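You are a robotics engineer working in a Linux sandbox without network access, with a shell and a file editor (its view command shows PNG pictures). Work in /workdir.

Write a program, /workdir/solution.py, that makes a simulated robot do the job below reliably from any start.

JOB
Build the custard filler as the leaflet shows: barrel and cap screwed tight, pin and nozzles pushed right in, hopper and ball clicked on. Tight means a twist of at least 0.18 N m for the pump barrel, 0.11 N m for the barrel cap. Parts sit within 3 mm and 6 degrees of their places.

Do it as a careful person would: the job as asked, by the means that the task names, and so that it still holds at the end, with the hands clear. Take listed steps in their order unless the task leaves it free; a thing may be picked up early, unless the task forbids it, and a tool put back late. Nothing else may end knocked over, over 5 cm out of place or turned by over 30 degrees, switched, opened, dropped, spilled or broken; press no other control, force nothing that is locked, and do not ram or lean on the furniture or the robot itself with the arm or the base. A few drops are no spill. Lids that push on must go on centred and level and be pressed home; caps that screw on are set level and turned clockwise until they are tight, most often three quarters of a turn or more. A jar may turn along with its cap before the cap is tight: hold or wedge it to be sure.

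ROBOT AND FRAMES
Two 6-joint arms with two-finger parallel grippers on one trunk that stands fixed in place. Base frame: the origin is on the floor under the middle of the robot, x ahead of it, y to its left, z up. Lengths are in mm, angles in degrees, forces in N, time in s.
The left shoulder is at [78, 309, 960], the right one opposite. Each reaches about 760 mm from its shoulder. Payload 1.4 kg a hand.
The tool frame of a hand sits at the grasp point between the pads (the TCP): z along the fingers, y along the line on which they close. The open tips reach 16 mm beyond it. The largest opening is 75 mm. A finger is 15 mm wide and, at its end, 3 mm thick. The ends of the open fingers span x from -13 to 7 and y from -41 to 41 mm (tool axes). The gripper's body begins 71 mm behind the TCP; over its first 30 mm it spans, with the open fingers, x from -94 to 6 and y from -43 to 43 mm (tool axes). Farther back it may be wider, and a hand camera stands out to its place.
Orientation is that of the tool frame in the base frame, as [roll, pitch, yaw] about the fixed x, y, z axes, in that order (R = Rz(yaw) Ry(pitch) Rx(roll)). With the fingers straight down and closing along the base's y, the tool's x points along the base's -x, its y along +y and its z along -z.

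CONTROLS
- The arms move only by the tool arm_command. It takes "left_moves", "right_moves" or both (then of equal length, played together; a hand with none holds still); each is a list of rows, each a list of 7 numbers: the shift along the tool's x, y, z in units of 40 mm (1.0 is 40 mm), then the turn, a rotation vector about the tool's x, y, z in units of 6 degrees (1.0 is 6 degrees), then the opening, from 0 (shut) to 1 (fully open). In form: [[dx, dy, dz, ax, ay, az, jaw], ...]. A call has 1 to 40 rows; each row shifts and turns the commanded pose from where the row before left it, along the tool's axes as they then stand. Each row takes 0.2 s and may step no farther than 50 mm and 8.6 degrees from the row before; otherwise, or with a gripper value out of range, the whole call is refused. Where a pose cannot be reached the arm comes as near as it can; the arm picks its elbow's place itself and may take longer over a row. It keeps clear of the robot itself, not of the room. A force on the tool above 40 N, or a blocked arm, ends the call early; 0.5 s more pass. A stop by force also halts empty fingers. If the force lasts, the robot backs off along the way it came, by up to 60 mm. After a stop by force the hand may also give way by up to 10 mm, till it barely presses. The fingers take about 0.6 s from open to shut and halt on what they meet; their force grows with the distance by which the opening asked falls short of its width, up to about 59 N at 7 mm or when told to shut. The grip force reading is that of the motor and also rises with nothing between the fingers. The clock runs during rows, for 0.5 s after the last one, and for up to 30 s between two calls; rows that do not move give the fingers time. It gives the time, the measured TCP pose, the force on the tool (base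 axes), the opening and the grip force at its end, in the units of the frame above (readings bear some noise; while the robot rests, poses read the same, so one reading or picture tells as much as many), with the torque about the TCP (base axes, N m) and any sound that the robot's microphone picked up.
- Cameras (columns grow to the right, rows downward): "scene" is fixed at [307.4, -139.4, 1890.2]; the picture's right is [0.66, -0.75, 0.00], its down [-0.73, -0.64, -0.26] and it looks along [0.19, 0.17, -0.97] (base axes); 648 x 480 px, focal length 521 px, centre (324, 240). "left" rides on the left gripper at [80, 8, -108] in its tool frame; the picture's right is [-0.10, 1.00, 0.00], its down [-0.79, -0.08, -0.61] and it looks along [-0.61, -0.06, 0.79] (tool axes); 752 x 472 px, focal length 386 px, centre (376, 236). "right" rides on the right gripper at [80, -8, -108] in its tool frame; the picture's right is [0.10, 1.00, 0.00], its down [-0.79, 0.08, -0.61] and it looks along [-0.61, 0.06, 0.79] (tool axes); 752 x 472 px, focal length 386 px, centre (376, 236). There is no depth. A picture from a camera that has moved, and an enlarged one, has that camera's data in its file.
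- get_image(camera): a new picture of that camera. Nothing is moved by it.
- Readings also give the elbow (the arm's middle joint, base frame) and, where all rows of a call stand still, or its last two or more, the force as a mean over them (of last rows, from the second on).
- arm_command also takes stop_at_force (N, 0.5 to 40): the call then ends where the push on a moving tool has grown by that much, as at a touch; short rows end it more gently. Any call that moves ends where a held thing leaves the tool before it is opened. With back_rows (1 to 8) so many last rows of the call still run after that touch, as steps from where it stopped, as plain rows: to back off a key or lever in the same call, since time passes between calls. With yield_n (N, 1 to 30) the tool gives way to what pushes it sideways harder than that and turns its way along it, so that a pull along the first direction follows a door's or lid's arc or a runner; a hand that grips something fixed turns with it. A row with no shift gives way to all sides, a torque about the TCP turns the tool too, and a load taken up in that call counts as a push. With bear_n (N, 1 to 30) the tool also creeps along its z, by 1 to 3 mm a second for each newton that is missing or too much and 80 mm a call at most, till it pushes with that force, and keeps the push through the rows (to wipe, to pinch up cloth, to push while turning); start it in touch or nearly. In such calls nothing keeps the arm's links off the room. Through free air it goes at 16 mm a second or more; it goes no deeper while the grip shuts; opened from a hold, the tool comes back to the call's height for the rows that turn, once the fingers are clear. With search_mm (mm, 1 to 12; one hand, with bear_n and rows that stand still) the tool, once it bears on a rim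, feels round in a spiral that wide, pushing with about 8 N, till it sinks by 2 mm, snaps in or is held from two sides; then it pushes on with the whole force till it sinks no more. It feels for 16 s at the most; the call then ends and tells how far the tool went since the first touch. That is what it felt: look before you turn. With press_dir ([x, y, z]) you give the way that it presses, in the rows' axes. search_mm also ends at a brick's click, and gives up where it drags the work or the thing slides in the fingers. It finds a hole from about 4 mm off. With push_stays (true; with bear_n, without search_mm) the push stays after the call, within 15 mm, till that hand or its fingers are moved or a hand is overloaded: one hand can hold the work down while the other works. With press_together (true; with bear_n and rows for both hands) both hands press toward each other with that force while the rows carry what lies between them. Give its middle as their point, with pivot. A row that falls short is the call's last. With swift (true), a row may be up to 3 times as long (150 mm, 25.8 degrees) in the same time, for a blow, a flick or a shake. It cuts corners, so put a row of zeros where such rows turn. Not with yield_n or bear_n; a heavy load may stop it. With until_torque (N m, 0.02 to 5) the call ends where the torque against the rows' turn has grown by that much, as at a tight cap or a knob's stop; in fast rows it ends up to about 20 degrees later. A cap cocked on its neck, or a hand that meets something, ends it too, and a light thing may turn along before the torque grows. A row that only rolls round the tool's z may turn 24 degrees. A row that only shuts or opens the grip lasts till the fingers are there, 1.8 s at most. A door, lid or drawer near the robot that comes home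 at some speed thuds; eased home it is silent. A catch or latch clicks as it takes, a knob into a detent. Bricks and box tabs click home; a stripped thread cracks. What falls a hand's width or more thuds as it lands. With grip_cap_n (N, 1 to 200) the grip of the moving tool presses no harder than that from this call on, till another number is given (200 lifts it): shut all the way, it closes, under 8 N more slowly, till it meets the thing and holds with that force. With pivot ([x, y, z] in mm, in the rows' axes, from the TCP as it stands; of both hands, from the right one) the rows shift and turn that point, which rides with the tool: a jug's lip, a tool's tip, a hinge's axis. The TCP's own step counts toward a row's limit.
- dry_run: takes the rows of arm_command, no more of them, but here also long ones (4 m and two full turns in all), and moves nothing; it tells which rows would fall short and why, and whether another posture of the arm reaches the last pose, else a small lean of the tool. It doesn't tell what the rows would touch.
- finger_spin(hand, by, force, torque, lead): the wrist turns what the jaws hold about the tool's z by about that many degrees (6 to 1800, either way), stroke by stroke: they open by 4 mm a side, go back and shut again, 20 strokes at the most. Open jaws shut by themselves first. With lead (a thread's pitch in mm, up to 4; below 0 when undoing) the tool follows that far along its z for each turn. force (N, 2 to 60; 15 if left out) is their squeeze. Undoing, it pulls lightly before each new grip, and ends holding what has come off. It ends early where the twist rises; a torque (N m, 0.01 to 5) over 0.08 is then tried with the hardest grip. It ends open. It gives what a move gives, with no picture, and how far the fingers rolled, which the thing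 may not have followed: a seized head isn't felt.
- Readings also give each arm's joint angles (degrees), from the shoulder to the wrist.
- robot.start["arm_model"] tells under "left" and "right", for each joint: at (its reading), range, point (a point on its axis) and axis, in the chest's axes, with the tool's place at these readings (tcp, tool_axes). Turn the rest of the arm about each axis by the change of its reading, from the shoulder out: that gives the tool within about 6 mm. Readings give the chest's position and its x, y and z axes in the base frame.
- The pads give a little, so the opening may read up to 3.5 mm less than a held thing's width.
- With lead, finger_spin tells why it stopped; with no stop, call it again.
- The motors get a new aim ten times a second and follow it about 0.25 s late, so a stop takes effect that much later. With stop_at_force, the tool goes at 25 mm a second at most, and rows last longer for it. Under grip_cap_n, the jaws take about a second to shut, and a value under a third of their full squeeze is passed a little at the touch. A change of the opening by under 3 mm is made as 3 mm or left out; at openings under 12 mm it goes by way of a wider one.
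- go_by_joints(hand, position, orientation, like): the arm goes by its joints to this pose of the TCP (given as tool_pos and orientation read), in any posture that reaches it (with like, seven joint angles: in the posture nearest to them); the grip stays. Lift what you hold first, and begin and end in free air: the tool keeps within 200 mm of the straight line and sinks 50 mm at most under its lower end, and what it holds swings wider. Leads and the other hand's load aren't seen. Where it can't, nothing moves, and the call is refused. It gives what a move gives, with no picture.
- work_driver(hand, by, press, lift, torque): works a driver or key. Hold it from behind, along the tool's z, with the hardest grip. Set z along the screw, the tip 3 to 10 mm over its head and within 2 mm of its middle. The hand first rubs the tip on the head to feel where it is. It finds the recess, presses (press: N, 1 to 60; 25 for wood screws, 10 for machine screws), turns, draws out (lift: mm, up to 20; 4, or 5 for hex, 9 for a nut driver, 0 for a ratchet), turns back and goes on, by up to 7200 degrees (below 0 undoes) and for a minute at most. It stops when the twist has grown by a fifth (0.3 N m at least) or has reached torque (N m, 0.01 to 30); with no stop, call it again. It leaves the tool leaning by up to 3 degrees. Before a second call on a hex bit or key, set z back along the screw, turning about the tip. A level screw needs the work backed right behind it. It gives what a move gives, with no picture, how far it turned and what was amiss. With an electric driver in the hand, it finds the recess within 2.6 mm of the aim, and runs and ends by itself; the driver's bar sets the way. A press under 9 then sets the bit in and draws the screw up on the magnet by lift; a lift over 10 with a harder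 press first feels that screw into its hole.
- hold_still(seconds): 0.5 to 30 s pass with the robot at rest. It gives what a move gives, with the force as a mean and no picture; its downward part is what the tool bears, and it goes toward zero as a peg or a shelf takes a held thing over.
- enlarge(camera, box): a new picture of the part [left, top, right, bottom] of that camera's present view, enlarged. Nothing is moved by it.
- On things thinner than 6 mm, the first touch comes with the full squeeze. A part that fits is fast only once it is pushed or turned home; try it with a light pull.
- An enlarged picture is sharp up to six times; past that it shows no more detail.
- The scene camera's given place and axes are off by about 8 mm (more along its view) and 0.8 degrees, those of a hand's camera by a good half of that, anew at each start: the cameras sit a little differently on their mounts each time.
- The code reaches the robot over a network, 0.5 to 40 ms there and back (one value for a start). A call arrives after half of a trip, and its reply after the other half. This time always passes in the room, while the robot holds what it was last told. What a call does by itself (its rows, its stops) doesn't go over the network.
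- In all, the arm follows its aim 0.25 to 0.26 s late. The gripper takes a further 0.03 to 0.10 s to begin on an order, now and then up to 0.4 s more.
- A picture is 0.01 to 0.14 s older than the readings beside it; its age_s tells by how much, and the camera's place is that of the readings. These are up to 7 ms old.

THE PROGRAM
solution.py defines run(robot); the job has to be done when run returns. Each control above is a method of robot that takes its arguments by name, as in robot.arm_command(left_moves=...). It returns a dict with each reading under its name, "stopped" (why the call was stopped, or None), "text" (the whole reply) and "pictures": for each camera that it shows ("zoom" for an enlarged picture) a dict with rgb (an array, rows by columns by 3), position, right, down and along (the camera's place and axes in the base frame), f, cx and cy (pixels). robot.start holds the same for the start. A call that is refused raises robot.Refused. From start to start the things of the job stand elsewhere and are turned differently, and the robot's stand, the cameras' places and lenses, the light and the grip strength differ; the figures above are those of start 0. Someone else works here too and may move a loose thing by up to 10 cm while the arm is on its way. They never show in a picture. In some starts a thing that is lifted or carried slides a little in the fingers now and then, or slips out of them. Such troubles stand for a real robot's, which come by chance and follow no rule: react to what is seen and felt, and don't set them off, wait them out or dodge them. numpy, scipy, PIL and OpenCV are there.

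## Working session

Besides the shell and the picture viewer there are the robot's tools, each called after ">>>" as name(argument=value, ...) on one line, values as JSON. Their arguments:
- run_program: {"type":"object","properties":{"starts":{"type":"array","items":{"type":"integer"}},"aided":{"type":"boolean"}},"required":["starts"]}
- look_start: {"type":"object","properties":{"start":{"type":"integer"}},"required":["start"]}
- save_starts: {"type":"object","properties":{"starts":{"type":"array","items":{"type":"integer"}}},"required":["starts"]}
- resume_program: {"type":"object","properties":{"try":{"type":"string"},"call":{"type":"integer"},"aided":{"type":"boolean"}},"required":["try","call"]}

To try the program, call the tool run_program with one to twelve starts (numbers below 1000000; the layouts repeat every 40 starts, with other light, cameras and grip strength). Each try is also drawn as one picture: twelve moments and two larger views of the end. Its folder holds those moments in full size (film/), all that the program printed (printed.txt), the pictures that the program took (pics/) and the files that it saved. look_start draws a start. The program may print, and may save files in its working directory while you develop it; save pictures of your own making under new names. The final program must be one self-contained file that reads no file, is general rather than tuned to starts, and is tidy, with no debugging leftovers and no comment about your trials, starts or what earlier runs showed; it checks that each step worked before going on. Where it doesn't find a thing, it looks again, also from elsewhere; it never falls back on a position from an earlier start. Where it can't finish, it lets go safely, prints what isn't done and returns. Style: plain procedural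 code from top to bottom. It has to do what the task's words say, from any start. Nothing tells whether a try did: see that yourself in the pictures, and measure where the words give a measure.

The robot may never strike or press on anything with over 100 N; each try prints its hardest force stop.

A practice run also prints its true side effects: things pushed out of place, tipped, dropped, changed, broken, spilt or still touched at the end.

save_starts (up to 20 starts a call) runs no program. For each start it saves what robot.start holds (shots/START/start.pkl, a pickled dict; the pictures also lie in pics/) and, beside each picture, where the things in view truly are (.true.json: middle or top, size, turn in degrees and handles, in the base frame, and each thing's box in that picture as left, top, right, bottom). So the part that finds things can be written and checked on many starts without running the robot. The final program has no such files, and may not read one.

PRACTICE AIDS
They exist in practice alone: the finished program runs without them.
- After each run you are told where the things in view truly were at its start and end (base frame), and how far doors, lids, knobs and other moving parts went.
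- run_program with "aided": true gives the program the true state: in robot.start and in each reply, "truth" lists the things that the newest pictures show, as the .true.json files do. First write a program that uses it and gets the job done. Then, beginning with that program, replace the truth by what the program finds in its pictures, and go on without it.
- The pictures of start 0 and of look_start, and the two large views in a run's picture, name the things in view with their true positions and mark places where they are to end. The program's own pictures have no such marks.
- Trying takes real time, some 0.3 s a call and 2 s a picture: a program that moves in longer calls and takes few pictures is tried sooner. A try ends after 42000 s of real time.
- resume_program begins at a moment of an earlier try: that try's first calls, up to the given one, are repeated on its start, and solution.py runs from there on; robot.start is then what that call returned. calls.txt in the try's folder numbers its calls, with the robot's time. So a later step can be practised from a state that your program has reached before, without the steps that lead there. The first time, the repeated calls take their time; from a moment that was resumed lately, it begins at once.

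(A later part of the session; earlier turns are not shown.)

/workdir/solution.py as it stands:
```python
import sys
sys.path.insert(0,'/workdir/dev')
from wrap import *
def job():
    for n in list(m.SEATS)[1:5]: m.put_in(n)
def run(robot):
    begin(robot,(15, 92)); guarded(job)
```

```bash
cd /workdir; ls; ls dev dev/src runs; wc -l dev/src/*.py; cat dev/build.py; cat go.py dev/go.py 2>/dev/null
```

```text
dev
pics
runs
shots
solution.py
start0
view
dev:
__pycache__
all3.pkl
ba.py
ba2.py
ba3.py
base.py
body0.pkl
body0.py
body1.pkl
build.py
cams2.pkl
col.py
data.py
dv.py
ex1.py
final.py
fine.py
fing.py
geo.py
go.py
kerr.py
kin0.py
layout.pkl
leaf.py
lg.sh
m1.py
main.py
mont.py
montf.py
show.py
src
stiff.py
t1.py
tp.py
tq.py
ts.py
wrap.py

dev/src:
a_geometry.py
b_kit.py
c_vision.py
d_arm.py
e_looking.py
f_planning.py
g_handling.py

runs:
001_start0
003_start0
004_start0
005_start0
006_start0
007_start0
008_start0
009_start0
009_start4
010_start0
011_start0
012_start0
013_start0
014_start0
015_start0
016_start0
  183 dev/src/a_geometry.py
   73 dev/src/b_kit.py
  152 dev/src/c_vision.py
  293 dev/src/d_arm.py
  238 dev/src/e_looking.py
  103 dev/src/f_planning.py
  207 dev/src/g_handling.py
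 1249 total
import glob
s=''.join(open(f).read() for f in sorted(glob.glob('/workdir/dev/src/*.py')))
open('/workdir/dev/main.py','w').write(s)
open('/workdir/dev/final.py','w').write(''.join(l for l in s.splitlines(True) if not l.rstrip().endswith('#dev')).rstrip()+'\n')
"""go.py RUN CALL 'python code' : writes the dev solution"""
import sys
res=None if sys.argv[1]=='-' else (int(sys.argv[1].split('.')[0]),int(sys.argv[2]))+tuple(sys.argv[1].split('.')[1:])
body=''.join('    '+l+'\n' for l in sys.argv[3].split('\n'))
open('/workdir/solution.py','w').write("import sys\nsys.path.insert(0,'/workdir/dev')\nfrom wrap import *\ndef job():\n"+body+"def run(robot):\n    begin(robot,%r); guarded(job)\n"%(res,))
```

```bash
cd /workdir/dev; cat src/a_geometry.py src/b_kit.py
```

```text
"""Builds the custard filler of the leaflet.

The hand cameras find each part by laying a model's edges on the picture. The same fit, with the part in the
fingers and its seat in one view, steers it in, and afterwards tells whether it is home.

Lengths are in mm, angles in degrees, forces in N and torques in N m. Poses are 4 x 4 matrices. The body's frame
has its origin on the board under the post, x toward the pump, y away from the nozzles and z up.
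"""
import itertools

import cv2
import numpy as np
from scipy.optimize import least_squares
from scipy.spatial import ConvexHull
from scipy.spatial.transform import Rotation


class Trouble(Exception):
    """Something did not go as planned."""


# ---------------------------------------------------------------- poses

X, Y, Z = np.eye(3)


def pose(rotation, position):
    result = np.zeros(np.broadcast_shapes(np.shape(rotation)[:-2], np.shape(position)[:-1]) + (4, 4))
    result[..., :3, :3], result[..., :3, 3], result[..., 3, 3] = rotation, position, 1
    return result


def shift(position):
    return pose(np.eye(3), position)


def turn(axis, angle=1.0):
    """A turn about an axis through the origin; a list of angles gives a list of poses."""
    return pose(Rotation.from_rotvec(np.multiply.outer(angle, axis), degrees=True).as_matrix(), np.zeros(3))


def inverse(frame):
    back = np.swapaxes(frame[..., :3, :3], -1, -2)
    return pose(back, -(back @ frame[..., :3, 3:])[..., 0])


def carried(frame, points):
    """The points of a frame, given in the frame that holds it."""
    return np.asarray(points, float) @ frame[:3, :3].T + frame[:3, 3]


def twist(numbers):
    """The pose of a shift and a rotation vector."""
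    return shift(numbers[:3]) @ turn(numbers[3:6])


def untwist(frame):
    return np.concatenate([frame[..., :3, 3], Rotation.from_matrix(frame[..., :3, :3]).as_rotvec(degrees=True)], -1)


def pointing(heading, tilt):
    """The tool with its fingers tilted from straight down toward a heading, the camera behind them."""
    return turn(Z, heading) @ turn(Y, 180 - tilt)


def length(vector):
    return np.linalg.norm(vector, axis=-1)


# ---------------------------------------------------------------- shapes: lists of convex or turned solids

def hull(corners, edges=True):
    """A convex solid with flat faces."""
    corners = np.array(corners, float)
    skin = ConvexHull(corners)
    lines = sorted(sorted(np.delete(face, k)) for i, face in enumerate(skin.simplices)
                   for k, j in enumerate(skin.neighbors[i])
                   if edges and j > i and skin.equations[i, :3] @ skin.equations[j, :3] < 0.97)
    return dict(frame=np.eye(4), planes=np.unique(skin.equations.round(5), axis=0), lines=corners[lines or []],
                middle=corners.mean(0), radius=length(corners - corners.mean(0)).max(), opaque=True)


def box(x0, x1, y0, y1, z0, z1, edges=True):
    return hull([[x, y, z] for x in (x0, x1) for y in (y0, y1) for z in (z0, z1)], edges)


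def lathe(profile, frame=np.eye(4), opaque=True):
    """A solid turned about z from (radius, height) corners; a third entry marks a corner that shows no edge."""
    profile = np.array([(*corner, 0)[:3] for corner in profile], float)
    section = np.vstack([profile[:, :2] + nudge for nudge in ([0, 0], [-0.01, 0], [0, 0.01])])
    section[section[:, 0] <= 0, 0] = -50
    low, high = profile[:, 1].min(), profile[:, 1].max()
    return dict(frame=frame, profile=profile, section=ConvexHull(section).equations, middle=Z * (low + high) / 2,
                radius=np.hypot(profile[:, 0].max(), (high - low) / 2), opaque=opaque)


def tube(outer, inner, low, high, frame=np.eye(4), opaque=True):
    return lathe([(inner, low), (outer, low), (outer, high), (inner, high), (inner, low, 1)], frame, opaque)


def placed(shape, frame):
    return [{**solid, 'frame': frame @ solid['frame']} for solid in shape]


def distance(shape, points, far=60):
    """About how far the points lie outside a shape, up to far; below zero inside it."""
    flat = points.reshape(-1, 3)
    result = np.full(len(flat), float(far))
    for solid in shape:
        offset = flat - carried(solid['frame'], solid['middle'])
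        near = np.flatnonzero(np.einsum('ij,ij->i', offset, offset) < (solid['radius'] + far) ** 2)
        local = carried(inverse(solid['frame']), flat[near])
        if 'planes' in solid:
            outside = local @ solid['planes'][:, :3].T + solid['planes'][:, 3]
        else:
            outside = np.c_[length(local[:, :2]), local[:, 2]] @ solid['section'][:, :2].T + solid['section'][:, 2]
        result[near] = np.minimum(result[near], outside.max(1))
    return result.reshape(points.shape[:-1])


def outline(shape, eye, step):
    """Points along the edges of a shape as seen from eye, and the directions of those edges."""
    points, directions = [np.zeros((0, 3))], [np.zeros((0, 3))]
    for solid in shape:
        frame, lines = solid['frame'], list(solid.get('lines', []))
        if 'profile' in solid:
            local = carried(inverse(frame), eye)
            for radius, height, smooth in solid['profile']:
                if radius > 0 and not smooth:
                    angles = np.linspace(0, 2 * np.pi, int(2 * np.pi * radius / step) + 4)[1:]
                    cos, sin = np.cos(angles), np.sin(angles)
                    points.append(carried(frame, np.c_[radius * cos, radius * sin, height + 0 * cos]))
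                    directions.append(np.c_[-sin, cos, 0 * cos] @ frame[:3, :3].T)
            for (r0, z0, _), (r1, z1, _) in zip(solid['profile'], solid['profile'][1:]):
                graze = (r0 + (r1 - r0) / (z1 - z0) * (local[2] - z0)) / length(local[:2]) if z1 > z0 + 0.3 else 1
                if abs(graze) < 1:
                    for angle in np.arctan2(local[1], local[0]) + np.array([1, -1]) * np.arccos(graze):
                        lines.append([[r * np.cos(angle), r * np.sin(angle), z] for r, z in ((r0, z0), (r1, z1))])
        for line in lines:
            start, end = carried(frame, line)
            count = max(1, int(length(end - start) / step))
            points.append(start + np.outer((np.arange(count) + 0.5) / count, end - start))
            directions.append(np.tile((end - start) / length(end - start), (count, 1)))
    return np.vstack(points), np.vstack(directions)


def hidden(shape, points, eye, slack):
    """Which points a shape hides from eye, when it is shrunk by slack (or grown, if that is below zero)."""
    result = np.zeros(len(points), bool)
    span = length(eye - points)
    rays = (points - eye) / span[:, None]
    for solid in shape:
        middle = carried(solid['frame'], solid['middle']) - eye
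        near = np.flatnonzero(middle @ middle - (rays @ middle) ** 2 < (solid['radius'] + 3) ** 2)
        if not solid['opaque'] or not len(near):
            continue
        back = inverse(solid['frame'])
        p = carried(back, points[near])
        v = carried(back, eye) - p
        with np.errstate(divide='ignore', invalid='ignore'):
            if 'planes' in solid:
                speed = v @ solid['planes'][:, :3].T
                t = -(p @ solid['planes'][:, :3].T + solid['planes'][:, 3] + slack) / speed
                result[near] |= np.where(speed < 0, t, 0).max(1).clip(0) < np.where(speed >= 0, t, 1).min(1).clip(None, 1)
                continue
            first = max(6 * slack, 0) / span[near]
            for (r0, z0, _), (r1, z1, _) in zip(solid['profile'], solid['profile'][1:]):
                if z0 == z1:
                    t = (z0 - p[:, 2]) / v[:, 2]
                    r = length(p[:, :2] + t[:, None] * v[:, :2])
                    result[near] |= (t > first) & (t < 1) & (r >= min(r0, r1)) & (r < max(r0, r1) - slack)
                    continue
                k = (r1 - r0) / (z1 - z0)
                r = r0 + k * (p[:, 2] - z0) - slack * np.sign(z1 - z0) * np.hypot(1, k)
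                a = v[:, 0] ** 2 + v[:, 1] ** 2 - (k * v[:, 2]) ** 2
                b = p[:, 0] * v[:, 0] + p[:, 1] * v[:, 1] - r * k * v[:, 2]
                root = np.sqrt(b * b - a * (p[:, 0] ** 2 + p[:, 1] ** 2 - r * r))
                for t in ((-b - root) / a, (-b + root) / a):
                    z = p[:, 2] + t * v[:, 2]
                    result[near] |= (t > first) & (t < 1) & (z > min(z0, z1)) & (z < max(z0, z1))
    return result


# ---------------------------------------------------------------- the kit

ALONG_Y = turn(X, -90)
INLET, PUMP = -80, 70
BODY = [
    box(-119.4, 124, -129, 39.2, 0.5, 11.6), box(-109.6, 103.9, -31, 31, 11.6, 61.5),
    *[lathe([(16.9, 61.5), (16.9, 79, 1), (15.6, 82), (11.8, 82), (11.8, 68, 1), (0, 68)], shift([x, 0, 0]))
      for x in (INLET, PUMP)],
    *[lathe([(0, -31), (8.9, -31, 1), (8.9, -56), (11.2, -56), (11.2, -31)], shift([x, 0, 43.6]) @ ALONG_Y)
      for x in (35, 85)],
    box(-11.8, 11.8, -15.7, 15.7, 61.5, 185.6), box(-15, -11.8, -15.7, 15.7, 170.6, 206),
    box(-11.8, 11.8, -15.7, -8.7, 185.6, 206), box(-11.8, 11.8, 8.7, 15.7, 185.6, 206),
    lathe([(5, -15.7)], shift([0, 0, 194]) @ ALONG_Y)]

# Upright parts have their origin in the middle of their foot, the handle in its hole, and the pin and the nozzles
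# in the shoulder that seats, with y along the way in. rest: the origin's height over the board. axis: what the part
# is round about. colour: the logarithms of red / green, blue / green and brightness, each against the board's wood.
KIT = {
    'hopper': dict(rest=0, axis=Z, colour=(-0.08, 0.08, 0.0), shape=[
        lathe([(0, 0), (21.9, 0), (21.9, 32, 1)]),
        lathe([(0, 32), (21.9, 32, 1), (52.1, 82.4, 1), (52.1, 108.4), (49.4, 108.4), (49.4, 83, 1), (0, 83)])]),
    'lid': dict(rest=0, axis=Z, colour=(-0.75, 0.25, 0.0), shape=[
        lathe([(0, 7.6), (54, 7.6), (54, 10.3), (0, 12.5)]),
        lathe([(0, 12.4), (9.9, 12.4), (11.7, 27.6), (10.1, 30), (0, 30)])]),
    'tray': dict(rest=0, axis=None, colour=(-0.12, 0.22, -1.1), shape=[
        *[hull([[x * s, y * t, z] for x, y in corners for z in (0.6, 17.3) for t in (1, -1)])
          for s in (1, -1) for corners in [((49.4, 27.2), (47.2, 27.2))]],
        *[box(-49.4, 49.4, y - 1.1, y + 1.1, 0.6, 17.3) for y in (26.1, -26.1)],
        box(-48, 48, -26, 26, 0.6, 2.5, edges=False)]),
    'handle': dict(rest=16, axis=None, colour=(-0.11, 0.18, -0.2), shape=[
        box(-10.7, 128, -7.7, 7.7, -7.8, 7.8), lathe([(3.9, 7.8), (3.9, 22.5), (0, 22.5)], shift([118.3, 0, 0])),
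        *[lathe([(5, y)], ALONG_Y) for y in (-7.7, 7.7)]]),
    'cap': dict(rest=0, axis=Z, colour=(-0.11, 0.2, -0.9), shape=[tube(27.5, 6.6, 0.3, 17.8)]),
    'ball': dict(rest=0, axis=Z, colour=(0.8, 0.15, -0.9), shape=[
        lathe([(16.2 * np.cos(a), 14.6 + 16.2 * np.sin(a), 1) for a in np.radians(np.linspace(-60, 90, 16))])]),
    'ring': dict(rest=7, axis=Z, colour=(-0.6, -0.25, -0.5), shape=[tube(23.8, 18.3, 0.25, 7.8)]),
    'collar': dict(rest=0, axis=Z, colour=(0.05, -0.75, -0.2), shape=[tube(12.9, 6.6, 0.3, 13.6)]),
    'cone': dict(rest=0, axis=Z, colour=(-0.38, 0.68, -0.8), shape=[
        lathe([(0, 0.3), (8, 0.3), (9.8, 3.5), (9.8, 5.7), (0, 5.7)]), lathe([(5.6, 5.7), (5.6, 24.6), (0, 24.6)])]),
    'pin': dict(rest=20, axis=Y, colour=(0.09, -0.58, -0.3), shape=[
        lathe([(0, -16.5), (8.7, -16.5), (8.7, 0), (0, 0)], ALONG_Y),
        lathe([(4, 0), (4, 37.2, 1), (1.8, 41.9), (0, 41.9)], ALONG_Y)]),
    'nozzle': dict(rest=20, axis=Y, colour=(-0.13, 0.2, 0.15), shape=[
        lathe([(0, -17.8), (5.7, -17.8), (9.9, -14), (9.9, 0), (0, 0)], ALONG_Y),
        lathe([(6.9, 0), (6.9, 22.9), (0, 22.9)], ALONG_Y),
        lathe([(0, -60.5), (1.8, -60.5), (2.9, -56, 1), (2.9, -17.8)], ALONG_Y)]),
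    'piston': dict(rest=0, axis=Z, colour=(-0.11, 0.2, 0.0), shape=[
        lathe([(0, 0.3), (16.5, 0.3), (16.5, 13.8), (0, 13.8)]), lathe([(5.9, 13.8), (5.9, 72.7), (0, 72.7)])]),
    'spring': dict(rest=0, axis=Z, colour=(-0.1, 0.18, -0.1), shape=[
        tube(15.8, 13.4, z - 1.2, z + 1.2, opaque=False) for z in (1.3, 28.7)] + [
        lathe([(0, 2), (15.6, 2, 1), (15.6, 28, 1), (0, 28)], opaque=False)]),
    'barrel': dict(rest=0, axis=Z, colour=(-0.1, 0.15, -0.1), shape=[tube(21.8, 18.9, 0.2, 75, opaque=False)]),
}


def kind(name):
    return KIT[name.split()[0]]


def filling(shape, low, high, count):
    """Points spread evenly over where the distance from a shape lies between low and high."""
    edges = outline(shape, np.array([300.0, 200, 100]), 3)[0]
    points = np.random.default_rng(0).uniform(edges.min(0) - max(high, 0), edges.max(0) + max(high, 0), (6000, 3))
    gap = distance(shape, points)
    return points[(gap > low) & (gap < high)][:count]


for part in KIT.values():
    part['inside'], part['around'] = filling(part['shape'], -99, -0.5, 24), filling(part['shape'], 6, 12, 24)
    part['skin'] = filling(part['shape'], -2, 0, 60)
    part['middle'], part['low'] = part['skin'].mean(0), outline(part['shape'], 500 * X, 1)[0][:, 2].min()
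```

```bash
cd /workdir/dev; cat src/c_vision.py
```

```text
# ---------------------------------------------------------------- fitting shapes to pictures
# A picture carries its camera's pose in the base frame, and the shape of the hand that hides some of it.

def project(picture, points):
    local = carried(inverse(picture['pose']), points)
    scale = picture['f'] / np.maximum(local[..., 2:], 1e-3)
    return local[..., :2] * scale + [picture['cx'] - 0.5, picture['cy'] - 0.5]


def in_view(picture, points, blockers):
    pixels, eye = project(picture, points), picture['pose'][:3, 3]
    seen = ((pixels > 3) & (pixels < np.array(picture['rgb'].shape[1::-1]) - 4)).all(1)
    seen[seen] = ~hidden(picture['hand'], points[seen], eye, -1.2)
    seen[seen] = ~hidden(blockers, points[seen], eye, 0.25)
    return seen


def visible_edges(picture, shape, blockers, spacing):
    """Points on the shape's edges that the picture should show, their pixels and the edges' normals there."""
    eye = picture['pose'][:3, 3]
    away = length(carried(shape[0]['frame'], shape[0]['middle']) - eye)
    points, directions = outline(shape, eye, spacing * max(away, 80) / picture['f'])
    seen = in_view(picture, points, shape + blockers)
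    pixels = project(picture, points[seen])
    along = project(picture, points[seen] + 0.1 * directions[seen]) - pixels
    return points[seen], pixels, along[:, ::-1] * [-1, 1] / (length(along)[:, None] + 1e-9)


def gradients(picture):
    if 'gradients' not in picture:
        smooth = cv2.GaussianBlur(np.sqrt(picture['rgb'].astype('f4') + 20) * 24, (0, 0), 0.9)
        picture['gradients'] = [cv2.Sobel(smooth, cv2.CV_32F, k, 1 - k, scale=1 / 8) for k in (1, 0)]
        picture['grain'] = max(1.0, 2.5 * float(np.median(length(picture['gradients'][0][::4, ::4]))))
    return picture['gradients']


def edge_maps(picture, blur):
    """How much each pixel looks like an edge, for eight directions of its normal."""
    if 'maps' not in picture:
        gx, gy = gradients(picture)
        xx, xy, yy = (cv2.GaussianBlur(np.einsum('ijk,ijk->ij', a, b), (0, 0), 0.7)
                      for a, b in ((gx, gx), (gx, gy), (gy, gy)))
        across = [np.sqrt(np.maximum(0, cos * cos * xx + 2 * cos * sin * xy + sin * sin * yy))
                  for angle in np.arange(8) * np.pi / 8 for cos, sin in [np.float32([np.cos(angle), np.sin(angle)])]]
        picture['maps'] = {0: [np.maximum(0, across[k] - 1.5 * across[k - 4]) / (across[k] + 2 * picture['grain'])
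                               for k in range(8)]}
    maps = picture['maps']
    if blur not in maps:
        maps[blur] = np.stack([cv2.GaussianBlur(m, (0, 0), blur) - cv2.blur(m, (int(8 * blur + 9) | 1,) * 2)
                               for m in maps[0]])
    return maps[blur]


def edge_score(picture, pixels, normals, blur):
    """How well edge points lie on the picture's edges; the points run along the last axis but one."""
    maps = edge_maps(picture, blur)
    way = np.rint(np.arctan2(normals[..., 1], normals[..., 0]) * 8 / np.pi).astype(int) % 8
    at = np.rint(pixels.clip(0, np.array(maps.shape[:0:-1]) - 1)).astype(int)
    return maps[way, at[..., 1], at[..., 0]].sum(-1) * blur


def match(picture, pixels, normals, sigma):
    """For each edge point: how far along its normal the picture's edge lies, and how sure that is (0 to 1)."""
    gx, gy = gradients(picture)
    steps = np.arange(-int(3 * sigma + 2.5), int(3 * sigma + 2.5) + 1)
    nx, ny, along, across = normals[:, :1], normals[:, 1:], 0, 0
    for side in (-1.5, 0, 1.5):
        x, y = np.float32(pixels[:, :1] + steps * nx + side * ny), np.float32(pixels[:, 1:] + steps * ny - side * nx)
        a, b = cv2.remap(gx, x, y, cv2.INTER_CUBIC), cv2.remap(gy, x, y, cv2.INTER_CUBIC)
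        across = across + (a * nx[..., None] + b * ny[..., None]) / 3
        along = along + (a * ny[..., None] - b * nx[..., None]) / 3
    before, here, after = (length(across)[:, k:len(steps) - 2 + k] for k in range(3))
    peak = (here > before) & (here >= after)
    offset = steps[1:-1] + np.where(peak, 0.5 * (before - after) / np.minimum(before - 2 * here + after, -1e-6), 0)
    strength = np.maximum(0, here - 1.5 * length(along)[:, 1:-1]) ** 2 / (here ** 2 + (1.5 * picture['grain']) ** 2)
    weight = peak * strength * np.sqrt(here / (here.max(1)[:, None] + 1e-6)) * np.exp(-0.5 * (offset / sigma) ** 2)
    total = weight.sum(1)
    return (weight * offset).sum(1) / (total + 1e-9), total / (total + 0.15)


def fit(pictures, shape, guess, frame, spread, blockers=()):
    """Moves a shape from a guessed pose until its edges lie on those of the pictures.

    spread tells how far off the guess may be: shifts along the axes of frame, then turns about them.
    Gives the pose and the share of its edges that were found.
    """
    spread = np.array(spread, float)

    def moved(x):
        return frame @ twist(x * spread) @ inverse(frame)

    def linearise(x, spacing):
        views, now = [], moved(x)
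        nudges = [moved(x + 0.01 * unit) @ inverse(now) for unit in np.eye(6)]
        for picture in pictures:
            points, pixels, normals = visible_edges(picture, placed(shape, now @ guess), list(blockers), spacing)
            if len(points):
                slopes = np.stack([project(picture, carried(nudge, points)) - pixels for nudge in nudges], 2) / 0.01
                views.append((picture, pixels, normals, slopes))
        return views

    rng, x = np.random.default_rng(0), np.zeros(6)
    views = linearise(x, 5)
    total = sum(len(view[1]) for view in views)
    if total < 10:
        return guess, 0.0
    metric = sum(np.einsum('iak,ial->kl', view[3], view[3]) for view in views) / total
    size = np.sqrt(np.trace(metric))
    views = [(picture, *(array[keep] for array in arrays)) for picture, *arrays in views
             for keep in [rng.random(len(arrays[0])) < 300 / total]]

    def best(trials, blur, count):
        score = sum(edge_score(picture, pixels + (trials @ slopes.reshape(-1, 6).T).reshape(len(trials), -1, 2),
                               normals, blur) for picture, pixels, normals, slopes in views)
        return trials[np.argsort(0.0015 * (trials ** 2).sum(1) - score / min(total, 300))[:count]]

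    trials = rng.normal(size=(int(np.clip(120 * size, 500, 4000)), 6)) * 1.3 * (spread > 0)
    for blur in [b for b in (6, 3, 3, 1.5, 1.5, 1.5) if b <= max(1.5, size / 2.5)]:
        trials = best(trials, blur, 25)
        scatter = np.linalg.cholesky(np.linalg.inv(metric * 6 / blur ** 2 + 3 * np.eye(6)))
        trials = np.vstack([trials, np.repeat(trials, 20, 0) + rng.normal(size=(500, 6)) @ scatter.T * (spread > 0)])
    x, quality = best(trials, 1.5, 1)[0], 0.0
    for sigma in (2.5, 1.5, 1.0, 1.0):
        stiffness, pull, weights = np.eye(6), -x, []
        for picture, pixels, normals, slopes in linearise(x, 5):
            offset, weight = match(picture, pixels, normals, sigma)
            rows = np.einsum('ia,iak->ik', normals, slopes)
            stiffness = stiffness + 0.4 * rows.T @ (rows * weight[:, None])
            pull = pull + 0.4 * rows.T @ (weight * offset)
            weights.extend(weight)
        x, quality = x + np.linalg.solve(stiffness, pull), sum(weights) / (len(weights) + 5)
    return moved(x) @ guess, quality


def peaks(places, scores, apart, count):
    """The indices of the best places that lie some way apart."""
    found, scores = [], scores.copy()
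    while len(found) < count and scores.max() > 0:
        found.append(scores.argmax())
        scores[length(places - places[found[-1]]) < apart] = 0
    return found


def colours(picture, points):
    """The logarithms of red / green, blue / green and brightness where the picture shows the points."""
    if 'colours' not in picture:
        red, green, blue = np.log(cv2.GaussianBlur(picture['rgb'].astype('f4'), (0, 0), 1.2) + 12).transpose(2, 0, 1)
        picture['colours'] = np.dstack([red - green, blue - green, green])
    at = np.rint(project(picture, points).clip(0, np.array(picture['rgb'].shape[1::-1]) - 1)).astype(int)
    return picture['colours'][at[..., 1], at[..., 0]]
```

```bash
cd /workdir/dev; cat src/d_arm.py
```

```text
# ---------------------------------------------------------------- the robot and the room

SIDE = {'left': 1, 'right': -1}
LOWEST, HIGHEST = np.array([[-148, -88, 20, -88, 2, -118], [173, 118, 175, 88, 178, 118]])
FOREARM, CROOK = np.hypot(245, 60), np.degrees(np.arctan2(60, 245))
STIFFNESS = np.radians([80, 80, 80, 10, 10, 10])  # N m for each degree that a joint is short of its aim
FRICTION_LAG = np.array([0.27, 0.8, 0.8, 0.6, 0.4, 0.45])
BACKLASH = np.array([0.17, 0, 0, 0, 0.12, 0])
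HOME = np.array([-20, -8, 100, 80, 90, 0.0])
STAND = [box(-70, 170, -400, 400, 845, 895), lathe([(0, 895), (30, 895), (30, 1900), (0, 1900)], shift([-20, 0, 0]))]

KNUCKLE = [(7.9, 0, -13), (7.9, 6.4, -13), (-29.5, 0, -12), (-29.5, 3, -13)]
HEEL = [(8.7, 0, -56), (8.7, 24, -56), (-39, 0, -27), (-39, 24, -56)]
FINGER = [KNUCKLE + [(7.2, 0, 15.5), (7.2, 2.2, 14.2), (-4.7, 0, 16.5), (-4, 2.2, 15.5)],
          KNUCKLE + HEEL + [(8.7, 18, -42.6)], HEEL + [(-94, 0, -43), (-94, 0, -56), (-94, 24, -56)]]
FINGERS = {side: [hull(np.array(piece) * [1, side, 1]) for piece in FINGER] for side in (1, -1)}
PALM = box(-95, 9, -62, 62, -101, -55)
FINGER_POINTS = np.unique(np.vstack([outline(FINGERS[1][:1], Z, 8)[0], outline(FINGERS[1][1:], Z, 22)[0],
                                     *FINGER]).round(), axis=0)
HAND_BALLS = np.array([(x, y, -83, 14) for x in range(-82, 0, 19) for y in (-31, -10, 10, 31)]
                      + [(-44, 0, -120, 44), (-44, 0, -166, 44), (85, 0, -114, 26), (55, 0, -128, 16), (25, 0, -138, 16)])
FINGER_EDGES = [[(7.22, 2.11, 14.13), (7.88, 6.34, -12.82), (8.67, 17.89, -42.58)],
                [(-4.7, -0.11, 16.44), (-16.85, -0.15, 2.89), (-28.4, 0.45, -11.04), (-38.96, 0.57, -26.72)],
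                [(7.22, 2.11, 14.13), (6.76, 0, 15.3), (-4.7, -0.11, 16.44)]]

# What the program knows. world: the poses of the body and the board, of the loose parts, and (in the body's frame)
# of the fitted ones. arms: each arm's aim, readings and calibration, and what it holds.
robot = None
world = {}
arms = {}


def links(hand, joints):
    """The frames that the six joints carry, and last the tool's; the joints' axes are in joint_axes."""
    joints = np.asarray(joints, float) - [0, 0, 90, 0, 90, 0]
    origins = [(60, 300 * SIDE[hand], 960), (20, 0, 0), (0, 0, 264), (245, 0, 60), (74, 0, 0), (0, 0, 0)]
    frames = [np.eye(4)]
    for k, (origin, axis) in enumerate(zip(origins, joint_axes(hand))):
        frames.append(frames[-1] @ shift(origin) @ turn(axis, joints[..., k]))
    return frames[1:] + [frames[-1] @ shift([166.3, 0, -44]) @ turn(Y, 90)]


def joint_axes(hand):
    return [-SIDE[hand] * Z, Y, Y, Y, SIDE[hand] * Z, -SIDE[hand] * X]


def joints_for(hand, tool):
    """The joint angles for a pose of the tool; out of reach, the elbow comes out straight."""
    side = SIDE[hand]
    x, y, z, position = np.moveaxis(tool[..., :3, :], -1, 0)
    wrist = position - 166.3 * z - 44 * x - [60, 300 * side, 960]
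    heading = np.arctan2(wrist[..., 1], wrist[..., 0])
    ahead = np.stack([np.cos(heading), np.sin(heading), 0 * heading], -1)
    pitch = np.arctan2((z * ahead).sum(-1), z[..., 2]) % (2 * np.pi)
    yaw = np.arcsin(np.cross(ahead, z)[..., 2].clip(-1, 1))
    out, up = length(wrist[..., :2]) - 20 - 74 * np.sin(pitch), wrist[..., 2] - 74 * np.cos(pitch)
    elbow = np.arccos(((out ** 2 + up ** 2 - 264 ** 2 - FOREARM ** 2) / (2 * 264 * FOREARM)).clip(-1, 1))
    shoulder = np.arctan2(out, up) - np.arctan2(FOREARM * np.sin(elbow), 264 + FOREARM * np.cos(elbow))
    top = np.sin(pitch)[..., None] * Z - np.cos(pitch)[..., None] * ahead
    roll = np.arctan2((top * y).sum(-1), -(top * x).sum(-1))
    angles = [-side * heading, shoulder, elbow, pitch - shoulder - elbow, side * yaw, -side * roll]
    return np.degrees(np.stack(angles, -1)) + [0, 0, CROOK, -CROOK, 90, 0]


def room_in_joints(joints):
    """How far the joints are from their limits."""
    return np.minimum(joints - LOWEST, HIGHEST - joints).min(-1)


def tool_of(hand):
    return links(hand, arms[hand]['joints'] + arms[hand]['offsets'])[-1]


def hand_shape(gap):
    return [PALM] + [solid for side in (1, -1) for solid in placed(FINGERS[side], shift([0, side * gap / 2, 0]))]


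def things(without=()):
    """The shape of the body and of all parts that stand about or are fitted."""
    poses = {**world['loose'], **{name: world['body'] @ seat for name, seat in world['fitted'].items()}}
    shape = [] if 'body' in without else placed(BODY, world['body'])
    return shape + [solid for name, at in poses.items() if name not in without
                    for solid in placed(kind(name)['shape'], at)]


def clearance(hand, joints, gap, shape, load=np.zeros((0, 3)), tips=True):
    """For each posture: how far the arm, and a load (points in the tool's frame), keep from a shape and the room."""
    frames = links(hand, joints)
    fingers = FINGER_POINTS[tips | (FINGER_POINTS[:, 2] < 0)] + [0, gap / 2, 0]
    local = np.vstack([HAND_BALLS[:, :3], fingers, fingers * [1, -1, 1], load])
    radii = np.r_[[42] * 5, HAND_BALLS[:, 3], np.zeros(len(local) - len(HAND_BALLS))]
    forearm = np.linspace(frames[2][:, :3, 3], frames[3][:, :3, 3], 5, axis=1)
    points = np.hstack([forearm, local @ frames[6][:, :3, :3].transpose(0, 2, 1) + frames[6][:, None, :3, 3]])
    other_arm = box(-100, 320, *np.sort(-SIDE[hand] * np.array([200, 480])), 895, 1350)
    on_board = carried(inverse(world['board']), points)
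    leaflet = np.maximum(180 + 0.3 * on_board[..., 2] - on_board[..., 1], on_board[..., 2] - 300)
    gaps = np.minimum.reduce([distance(shape + world['unseen'] + STAND + [other_arm], points, 80),
                              on_board[..., 2], leaflet])
    return (gaps - radii).min(1)


# ---------------------------------------------------------------- moving
# The joints are springs with friction. Each move therefore aims a little past its goal, by the lag that the joint
# last showed in that direction, and a push is made by aiming as far past the contact as the force takes.

def note(reply):
    """Takes in the readings of a reply."""
    for hand, arm in arms.items():
        rotation = Rotation.from_euler('xyz', reply[hand + '_orientation'], degrees=True).as_matrix()
        angles = np.delete(reply[hand + '_joint angles'], 2)
        # The pose reading is finer than the angle readings, except where the elbow is almost straight.
        errors = untwist(inverse(links(hand, angles + np.eye(7, 6))[-1]) @ pose(rotation, reply[hand + '_tool_pos']))
        errors *= [0.4, 0.4, 0.4, 1, 1, 1]
        slopes = errors[6] - errors[:6]
        arm['read'] = angles + np.linalg.solve(slopes @ slopes.T + np.eye(6), slopes @ errors[6])
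        arm['joints'] = np.clip(arm.get('joints', arm['read']), arm['read'] - BACKLASH, arm['read'] + BACKLASH)
        arm['gap'] = reply[hand + '_finger_gap']
        arm['force'] = np.array(reply.get(hand + '_mean force') or reply[hand + '_force'])
        arm['torque'] = np.array(reply[hand + '_ft_torque'])
    return reply


def set_aim(hand, joints):
    """Goes to a posture close by with the absolute command, after which the arm's aim is known exactly."""
    tool = links(hand, joints)[-1]
    angles = Rotation.from_matrix(tool[:3, :3]).as_euler('xyz', degrees=True)
    note(robot.go_by_joints(hand=hand, position=tool[:3, 3].tolist(), orientation=angles.tolist()))
    arms[hand].update(aim=np.array(joints), aim_known=True)


def play(hand, aims, **options):
    """Runs through the aims (joint angles), a row for each. Gives the last reply."""
    arm, path = arms[hand], [arms[hand]['aim']]
    for aim in np.clip(aims, LOWEST - 5 * np.eye(6)[2], HIGHEST):
        step = untwist(inverse(links(hand, path[-1])[-1]) @ links(hand, aim)[-1])
        path.extend(np.linspace(path[-1], aim, int(max(length(step[:3]) / 44, length(step[3:]) / 7.8)) + 2)[1:])
    tools = links(hand, path)[-1]
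    rows = np.c_[untwist(inverse(tools[:-1]) @ tools[1:]) / [40, 40, 40, 6, 6, 6], [arm['jaw'] / 75] * (len(path) - 1)]
    for first in range(0, len(rows), 40):
        reply = note(robot.arm_command(**{hand + '_moves': rows[first:first + 40].tolist()}, **options))
        if reply['stopped']:
            arm.update(aim=arm['read'], aim_known=False)
            return reply
    arm['aim'] = path[-1]
    return reply


def open_jaw(hand, opening):
    arms[hand].update(jaw=min(opening, 75), held=None)
    play(hand, [arms[hand]['aim']])


def shut_jaw(hand, force):
    arms[hand]['jaw'] = 0
    play(hand, [arms[hand]['aim']] * 3, grip_cap_n=force)


def follow(hand, path, **options):
    """Moves along true postures, leading each joint by its lag."""
    arm = arms[hand]
    path = np.vstack([arm['joints'], path - arm['offsets']])
    steps, moving = np.diff(path, axis=0), np.abs(path - path[0]).max(0) > 0.12
    ways = np.where(np.abs(steps) > 0.01, np.sign(steps), np.sign(path[-1] - path[0]))
    aims = path[1:] + ways * (np.where(ways > 0, *arm['lag']) + BACKLASH)
    return play(hand, np.where(moving, [*aims, aims[-1]], arm['aim']), **options), ways[-1] * (np.abs(path[-1] - path[0]) > 0.6)


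def glide(hand, goal, speed=60, learn=False, **options):
    """Moves the tool in a straight line. In free air it can learn the joints' lag on the way."""
    arm, start = arms[hand], tool_of(hand)
    step = untwist(inverse(start) @ goal)
    count = int(max(length(step[:3]), 4 * length(step[3:])) / (0.2 * speed)) + 1
    tools = np.array([start @ twist(step * k / count) for k in range(1, count + 1)])
    reply, ways = follow(hand, joints_for(hand, tools), **options)
    log('    glide', (joints_for(hand, goal) - joints_for(hand, start)).round(1), 'err', (joints_for(hand, goal) - arm['joints'] - arm['offsets']).round(2), 'aim-read', (arm['aim'] - arm['read']).round(2), 'L' * learn)  #dev
    if learn and not reply['stopped']:
        lag = np.clip((arm['aim'] - arm['read']) * ways, -1, 2.5)
        arm['lag'] += 0.5 * np.array([ways > 0, ways < 0]) * (lag - arm['lag'])
    return reply


def settle(hand, goal, way=-Z):
    """Comes to rest at a pose after a short run-up in every joint, ready to go on along way."""
    joints = joints_for(hand, goal)
    run_up = joints - joints_for(hand, shift(-12 * way) @ goal)
    run_up = np.where(run_up < -0.02, -1, 1) * np.maximum(np.abs(run_up), [0.45, 0.8, 0.8, 0.8, 0.8, 0.8])
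    follow(hand, np.linspace(arms[hand]['joints'] + arms[hand]['offsets'], joints - run_up, 3)[1:])
    glide(hand, goal, 35, learn=True)


def levers(hand, point):
    """How far a point of the hand moves for a degree of each joint, and about which axes it turns."""
    frames = links(hand, arms[hand]['joints'] + arms[hand]['offsets'])
    axes = np.array([frame[:3, :3] @ axis for frame, axis in zip(frames, joint_axes(hand))])
    return np.radians(np.cross(axes, point - np.array(frames[:6])[:, :3, 3])), axes


def trim(hand, point, target):
    """Sets the wrist so that the shoulder alone will bring a point of the tool down onto a target.

    Joints at rest stay stuck, which makes this finer than a move of the whole arm. Tells whether it was right already.
    """
    arm, extra = arms[hand], np.zeros(6)
    for count in range(7):
        here = carried(tool_of(hand), point)
        moves, needed = levers(hand, here)[0], np.zeros(6)
        needed[[1, 3, 4]] = np.linalg.solve(moves[[1, 3, 4]].T, target - here)
        misses = length(moves[:, :2]) * np.abs(needed) * [0, 0, 0, 1, 1, 0]
        log('    trim', (needed * length(moves[:, :2]))[3:5].round(2))  #dev
        if misses.max() < 0.45 + 0.05 * count:
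            return count == 0
        if count == 0:
            ways = np.where(needed < 0, -1, 1)
            lags = np.where(ways > 0, *arm['lag']) + BACKLASH
        extra += 0.6 * needed * (count > 0) * (misses > 0.35)
        goal = arm['joints'] + needed + extra
        aims = [goal - ways * (lags + 0.7), goal + ways * (lags - 0.7)] + [goal + ways * lags] * 2
        play(hand, np.where(misses > 0.35, aims, arm['aim']))
    return False


def backward(tool):
    """The level direction from the fingers toward the camera's side."""
    direction = (tool[:3, 0] - tool[:3, 2]) * [1, 1, 0]
    return direction / length(direction)


def load_of(hand):
    arm = arms[hand]
    return carried(arm['grip'], kind(arm['held'])['skin']) if arm['held'] else np.zeros((0, 3))


def route(hand, goal):
    """Postures that lead to a goal posture clear of everything, going up and over where need be."""
    arm, shape, load = arms[hand], things(), load_of(hand)
    nodes = [arm['joints'] + arm['offsets'], goal]
    ends = links(hand, nodes)[-1]
    end_room = clearance(hand, nodes, arm['gap'], shape, load)
    cruise = world['board'][2, 3] + 125 + length(load).max(initial=20).clip(None, 70)  # over the tallest loose part
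    lifted = [[0], [1]]
    for tool, group in zip(ends, lifted):
        inward = ([60, 300 * SIDE[hand], 0] - tool[:3, 3]) * [1, 1, 0]
        for up in (0, 40, 90, 150, 220, 290):
            for aside in (0 * Z, 0.12 * inward, 0.3 * inward, -0.3 * inward, 60 * backward(tool)):
                joints = joints_for(hand, shift(up * Z + aside) @ tool)
                if up + length(aside) and room_in_joints(joints) > 2:
                    group.append(len(nodes))
                    nodes.append(joints)
    tools, checked = links(hand, nodes)[-1], {}

    def span(a, b):
        return length(tools[a, :3, 3] - tools[b, :3, 3]) + 2 * np.abs(nodes[a] - nodes[b]).max()

    def free(a, b, widening):
        """Whether the way is high enough, and clear by a margin that widens with the distance from both ends."""
        if (a, b) not in checked:
            joints = np.linspace(nodes[a], nodes[b], int(span(a, b) / 18) + 2)
            points = links(hand, joints)[-1][:, :3, 3]
            offsets = points[:, None] - ends[:, :3, 3]
            floor = np.minimum(cruise, (ends[:, 2, 3] - 15 + 0.6 * length(offsets[..., :2])).min(1))
            gaps = clearance(hand, joints, arm['gap'], shape, load) if all(points[:, 2] >= floor) else -np.inf
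            checked[a, b] = gaps, length(offsets)
        gaps, from_ends = checked[a, b]
        return np.all(gaps >= np.minimum(26, (end_room - 2 + widening * from_ends).min(1)))

    ways = sorted((span(0, a) + span(a, b) + span(b, 1), a, b) for a in lifted[0] for b in lifted[1])
    for widening, (_, a, b) in itertools.product((0.15, 0.06, 0), ways):
        if all(free(i, j, widening) for i, j in ((0, a), (b, 1), (a, b)) if i != j):
            return [nodes[k] for k in dict.fromkeys([0, a, b, 1])]
    raise Trouble('there is no free way for the %s arm' % hand)


def travel(hand, goal):
    """Goes to a pose of the tool, or to a posture, by a free way. The other arm goes home first."""
    for other, arm in arms.items():
        if other != hand and not arm['home']:
            travel(other, HOME)
    arm = arms[hand]
    if not arm['aim_known']:
        set_aim(hand, arm['read'])
    stops, path = route(hand, goal if goal is HOME else joints_for(hand, goal)), []
    for a, b in zip(stops, stops[1:]):
        step = untwist(inverse(links(hand, a)[-1]) @ links(hand, b)[-1])
        count = int(max(length(step[:3]) / 30, length(step[3:]) / 5.5, np.abs(b - a).max() / 7)) + 2
        share = np.arange(1, count + 1) / count
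        path.extend(a + np.outer(share - np.sin(2 * np.pi * share) / 10, b - a))
    arm['home'] = False
    reply, _ = follow(hand, np.array(path))
    if reply['stopped']:
        raise Trouble('the %s arm %s' % (hand, reply['stopped']))
    arm['home'] = goal is HOME
```

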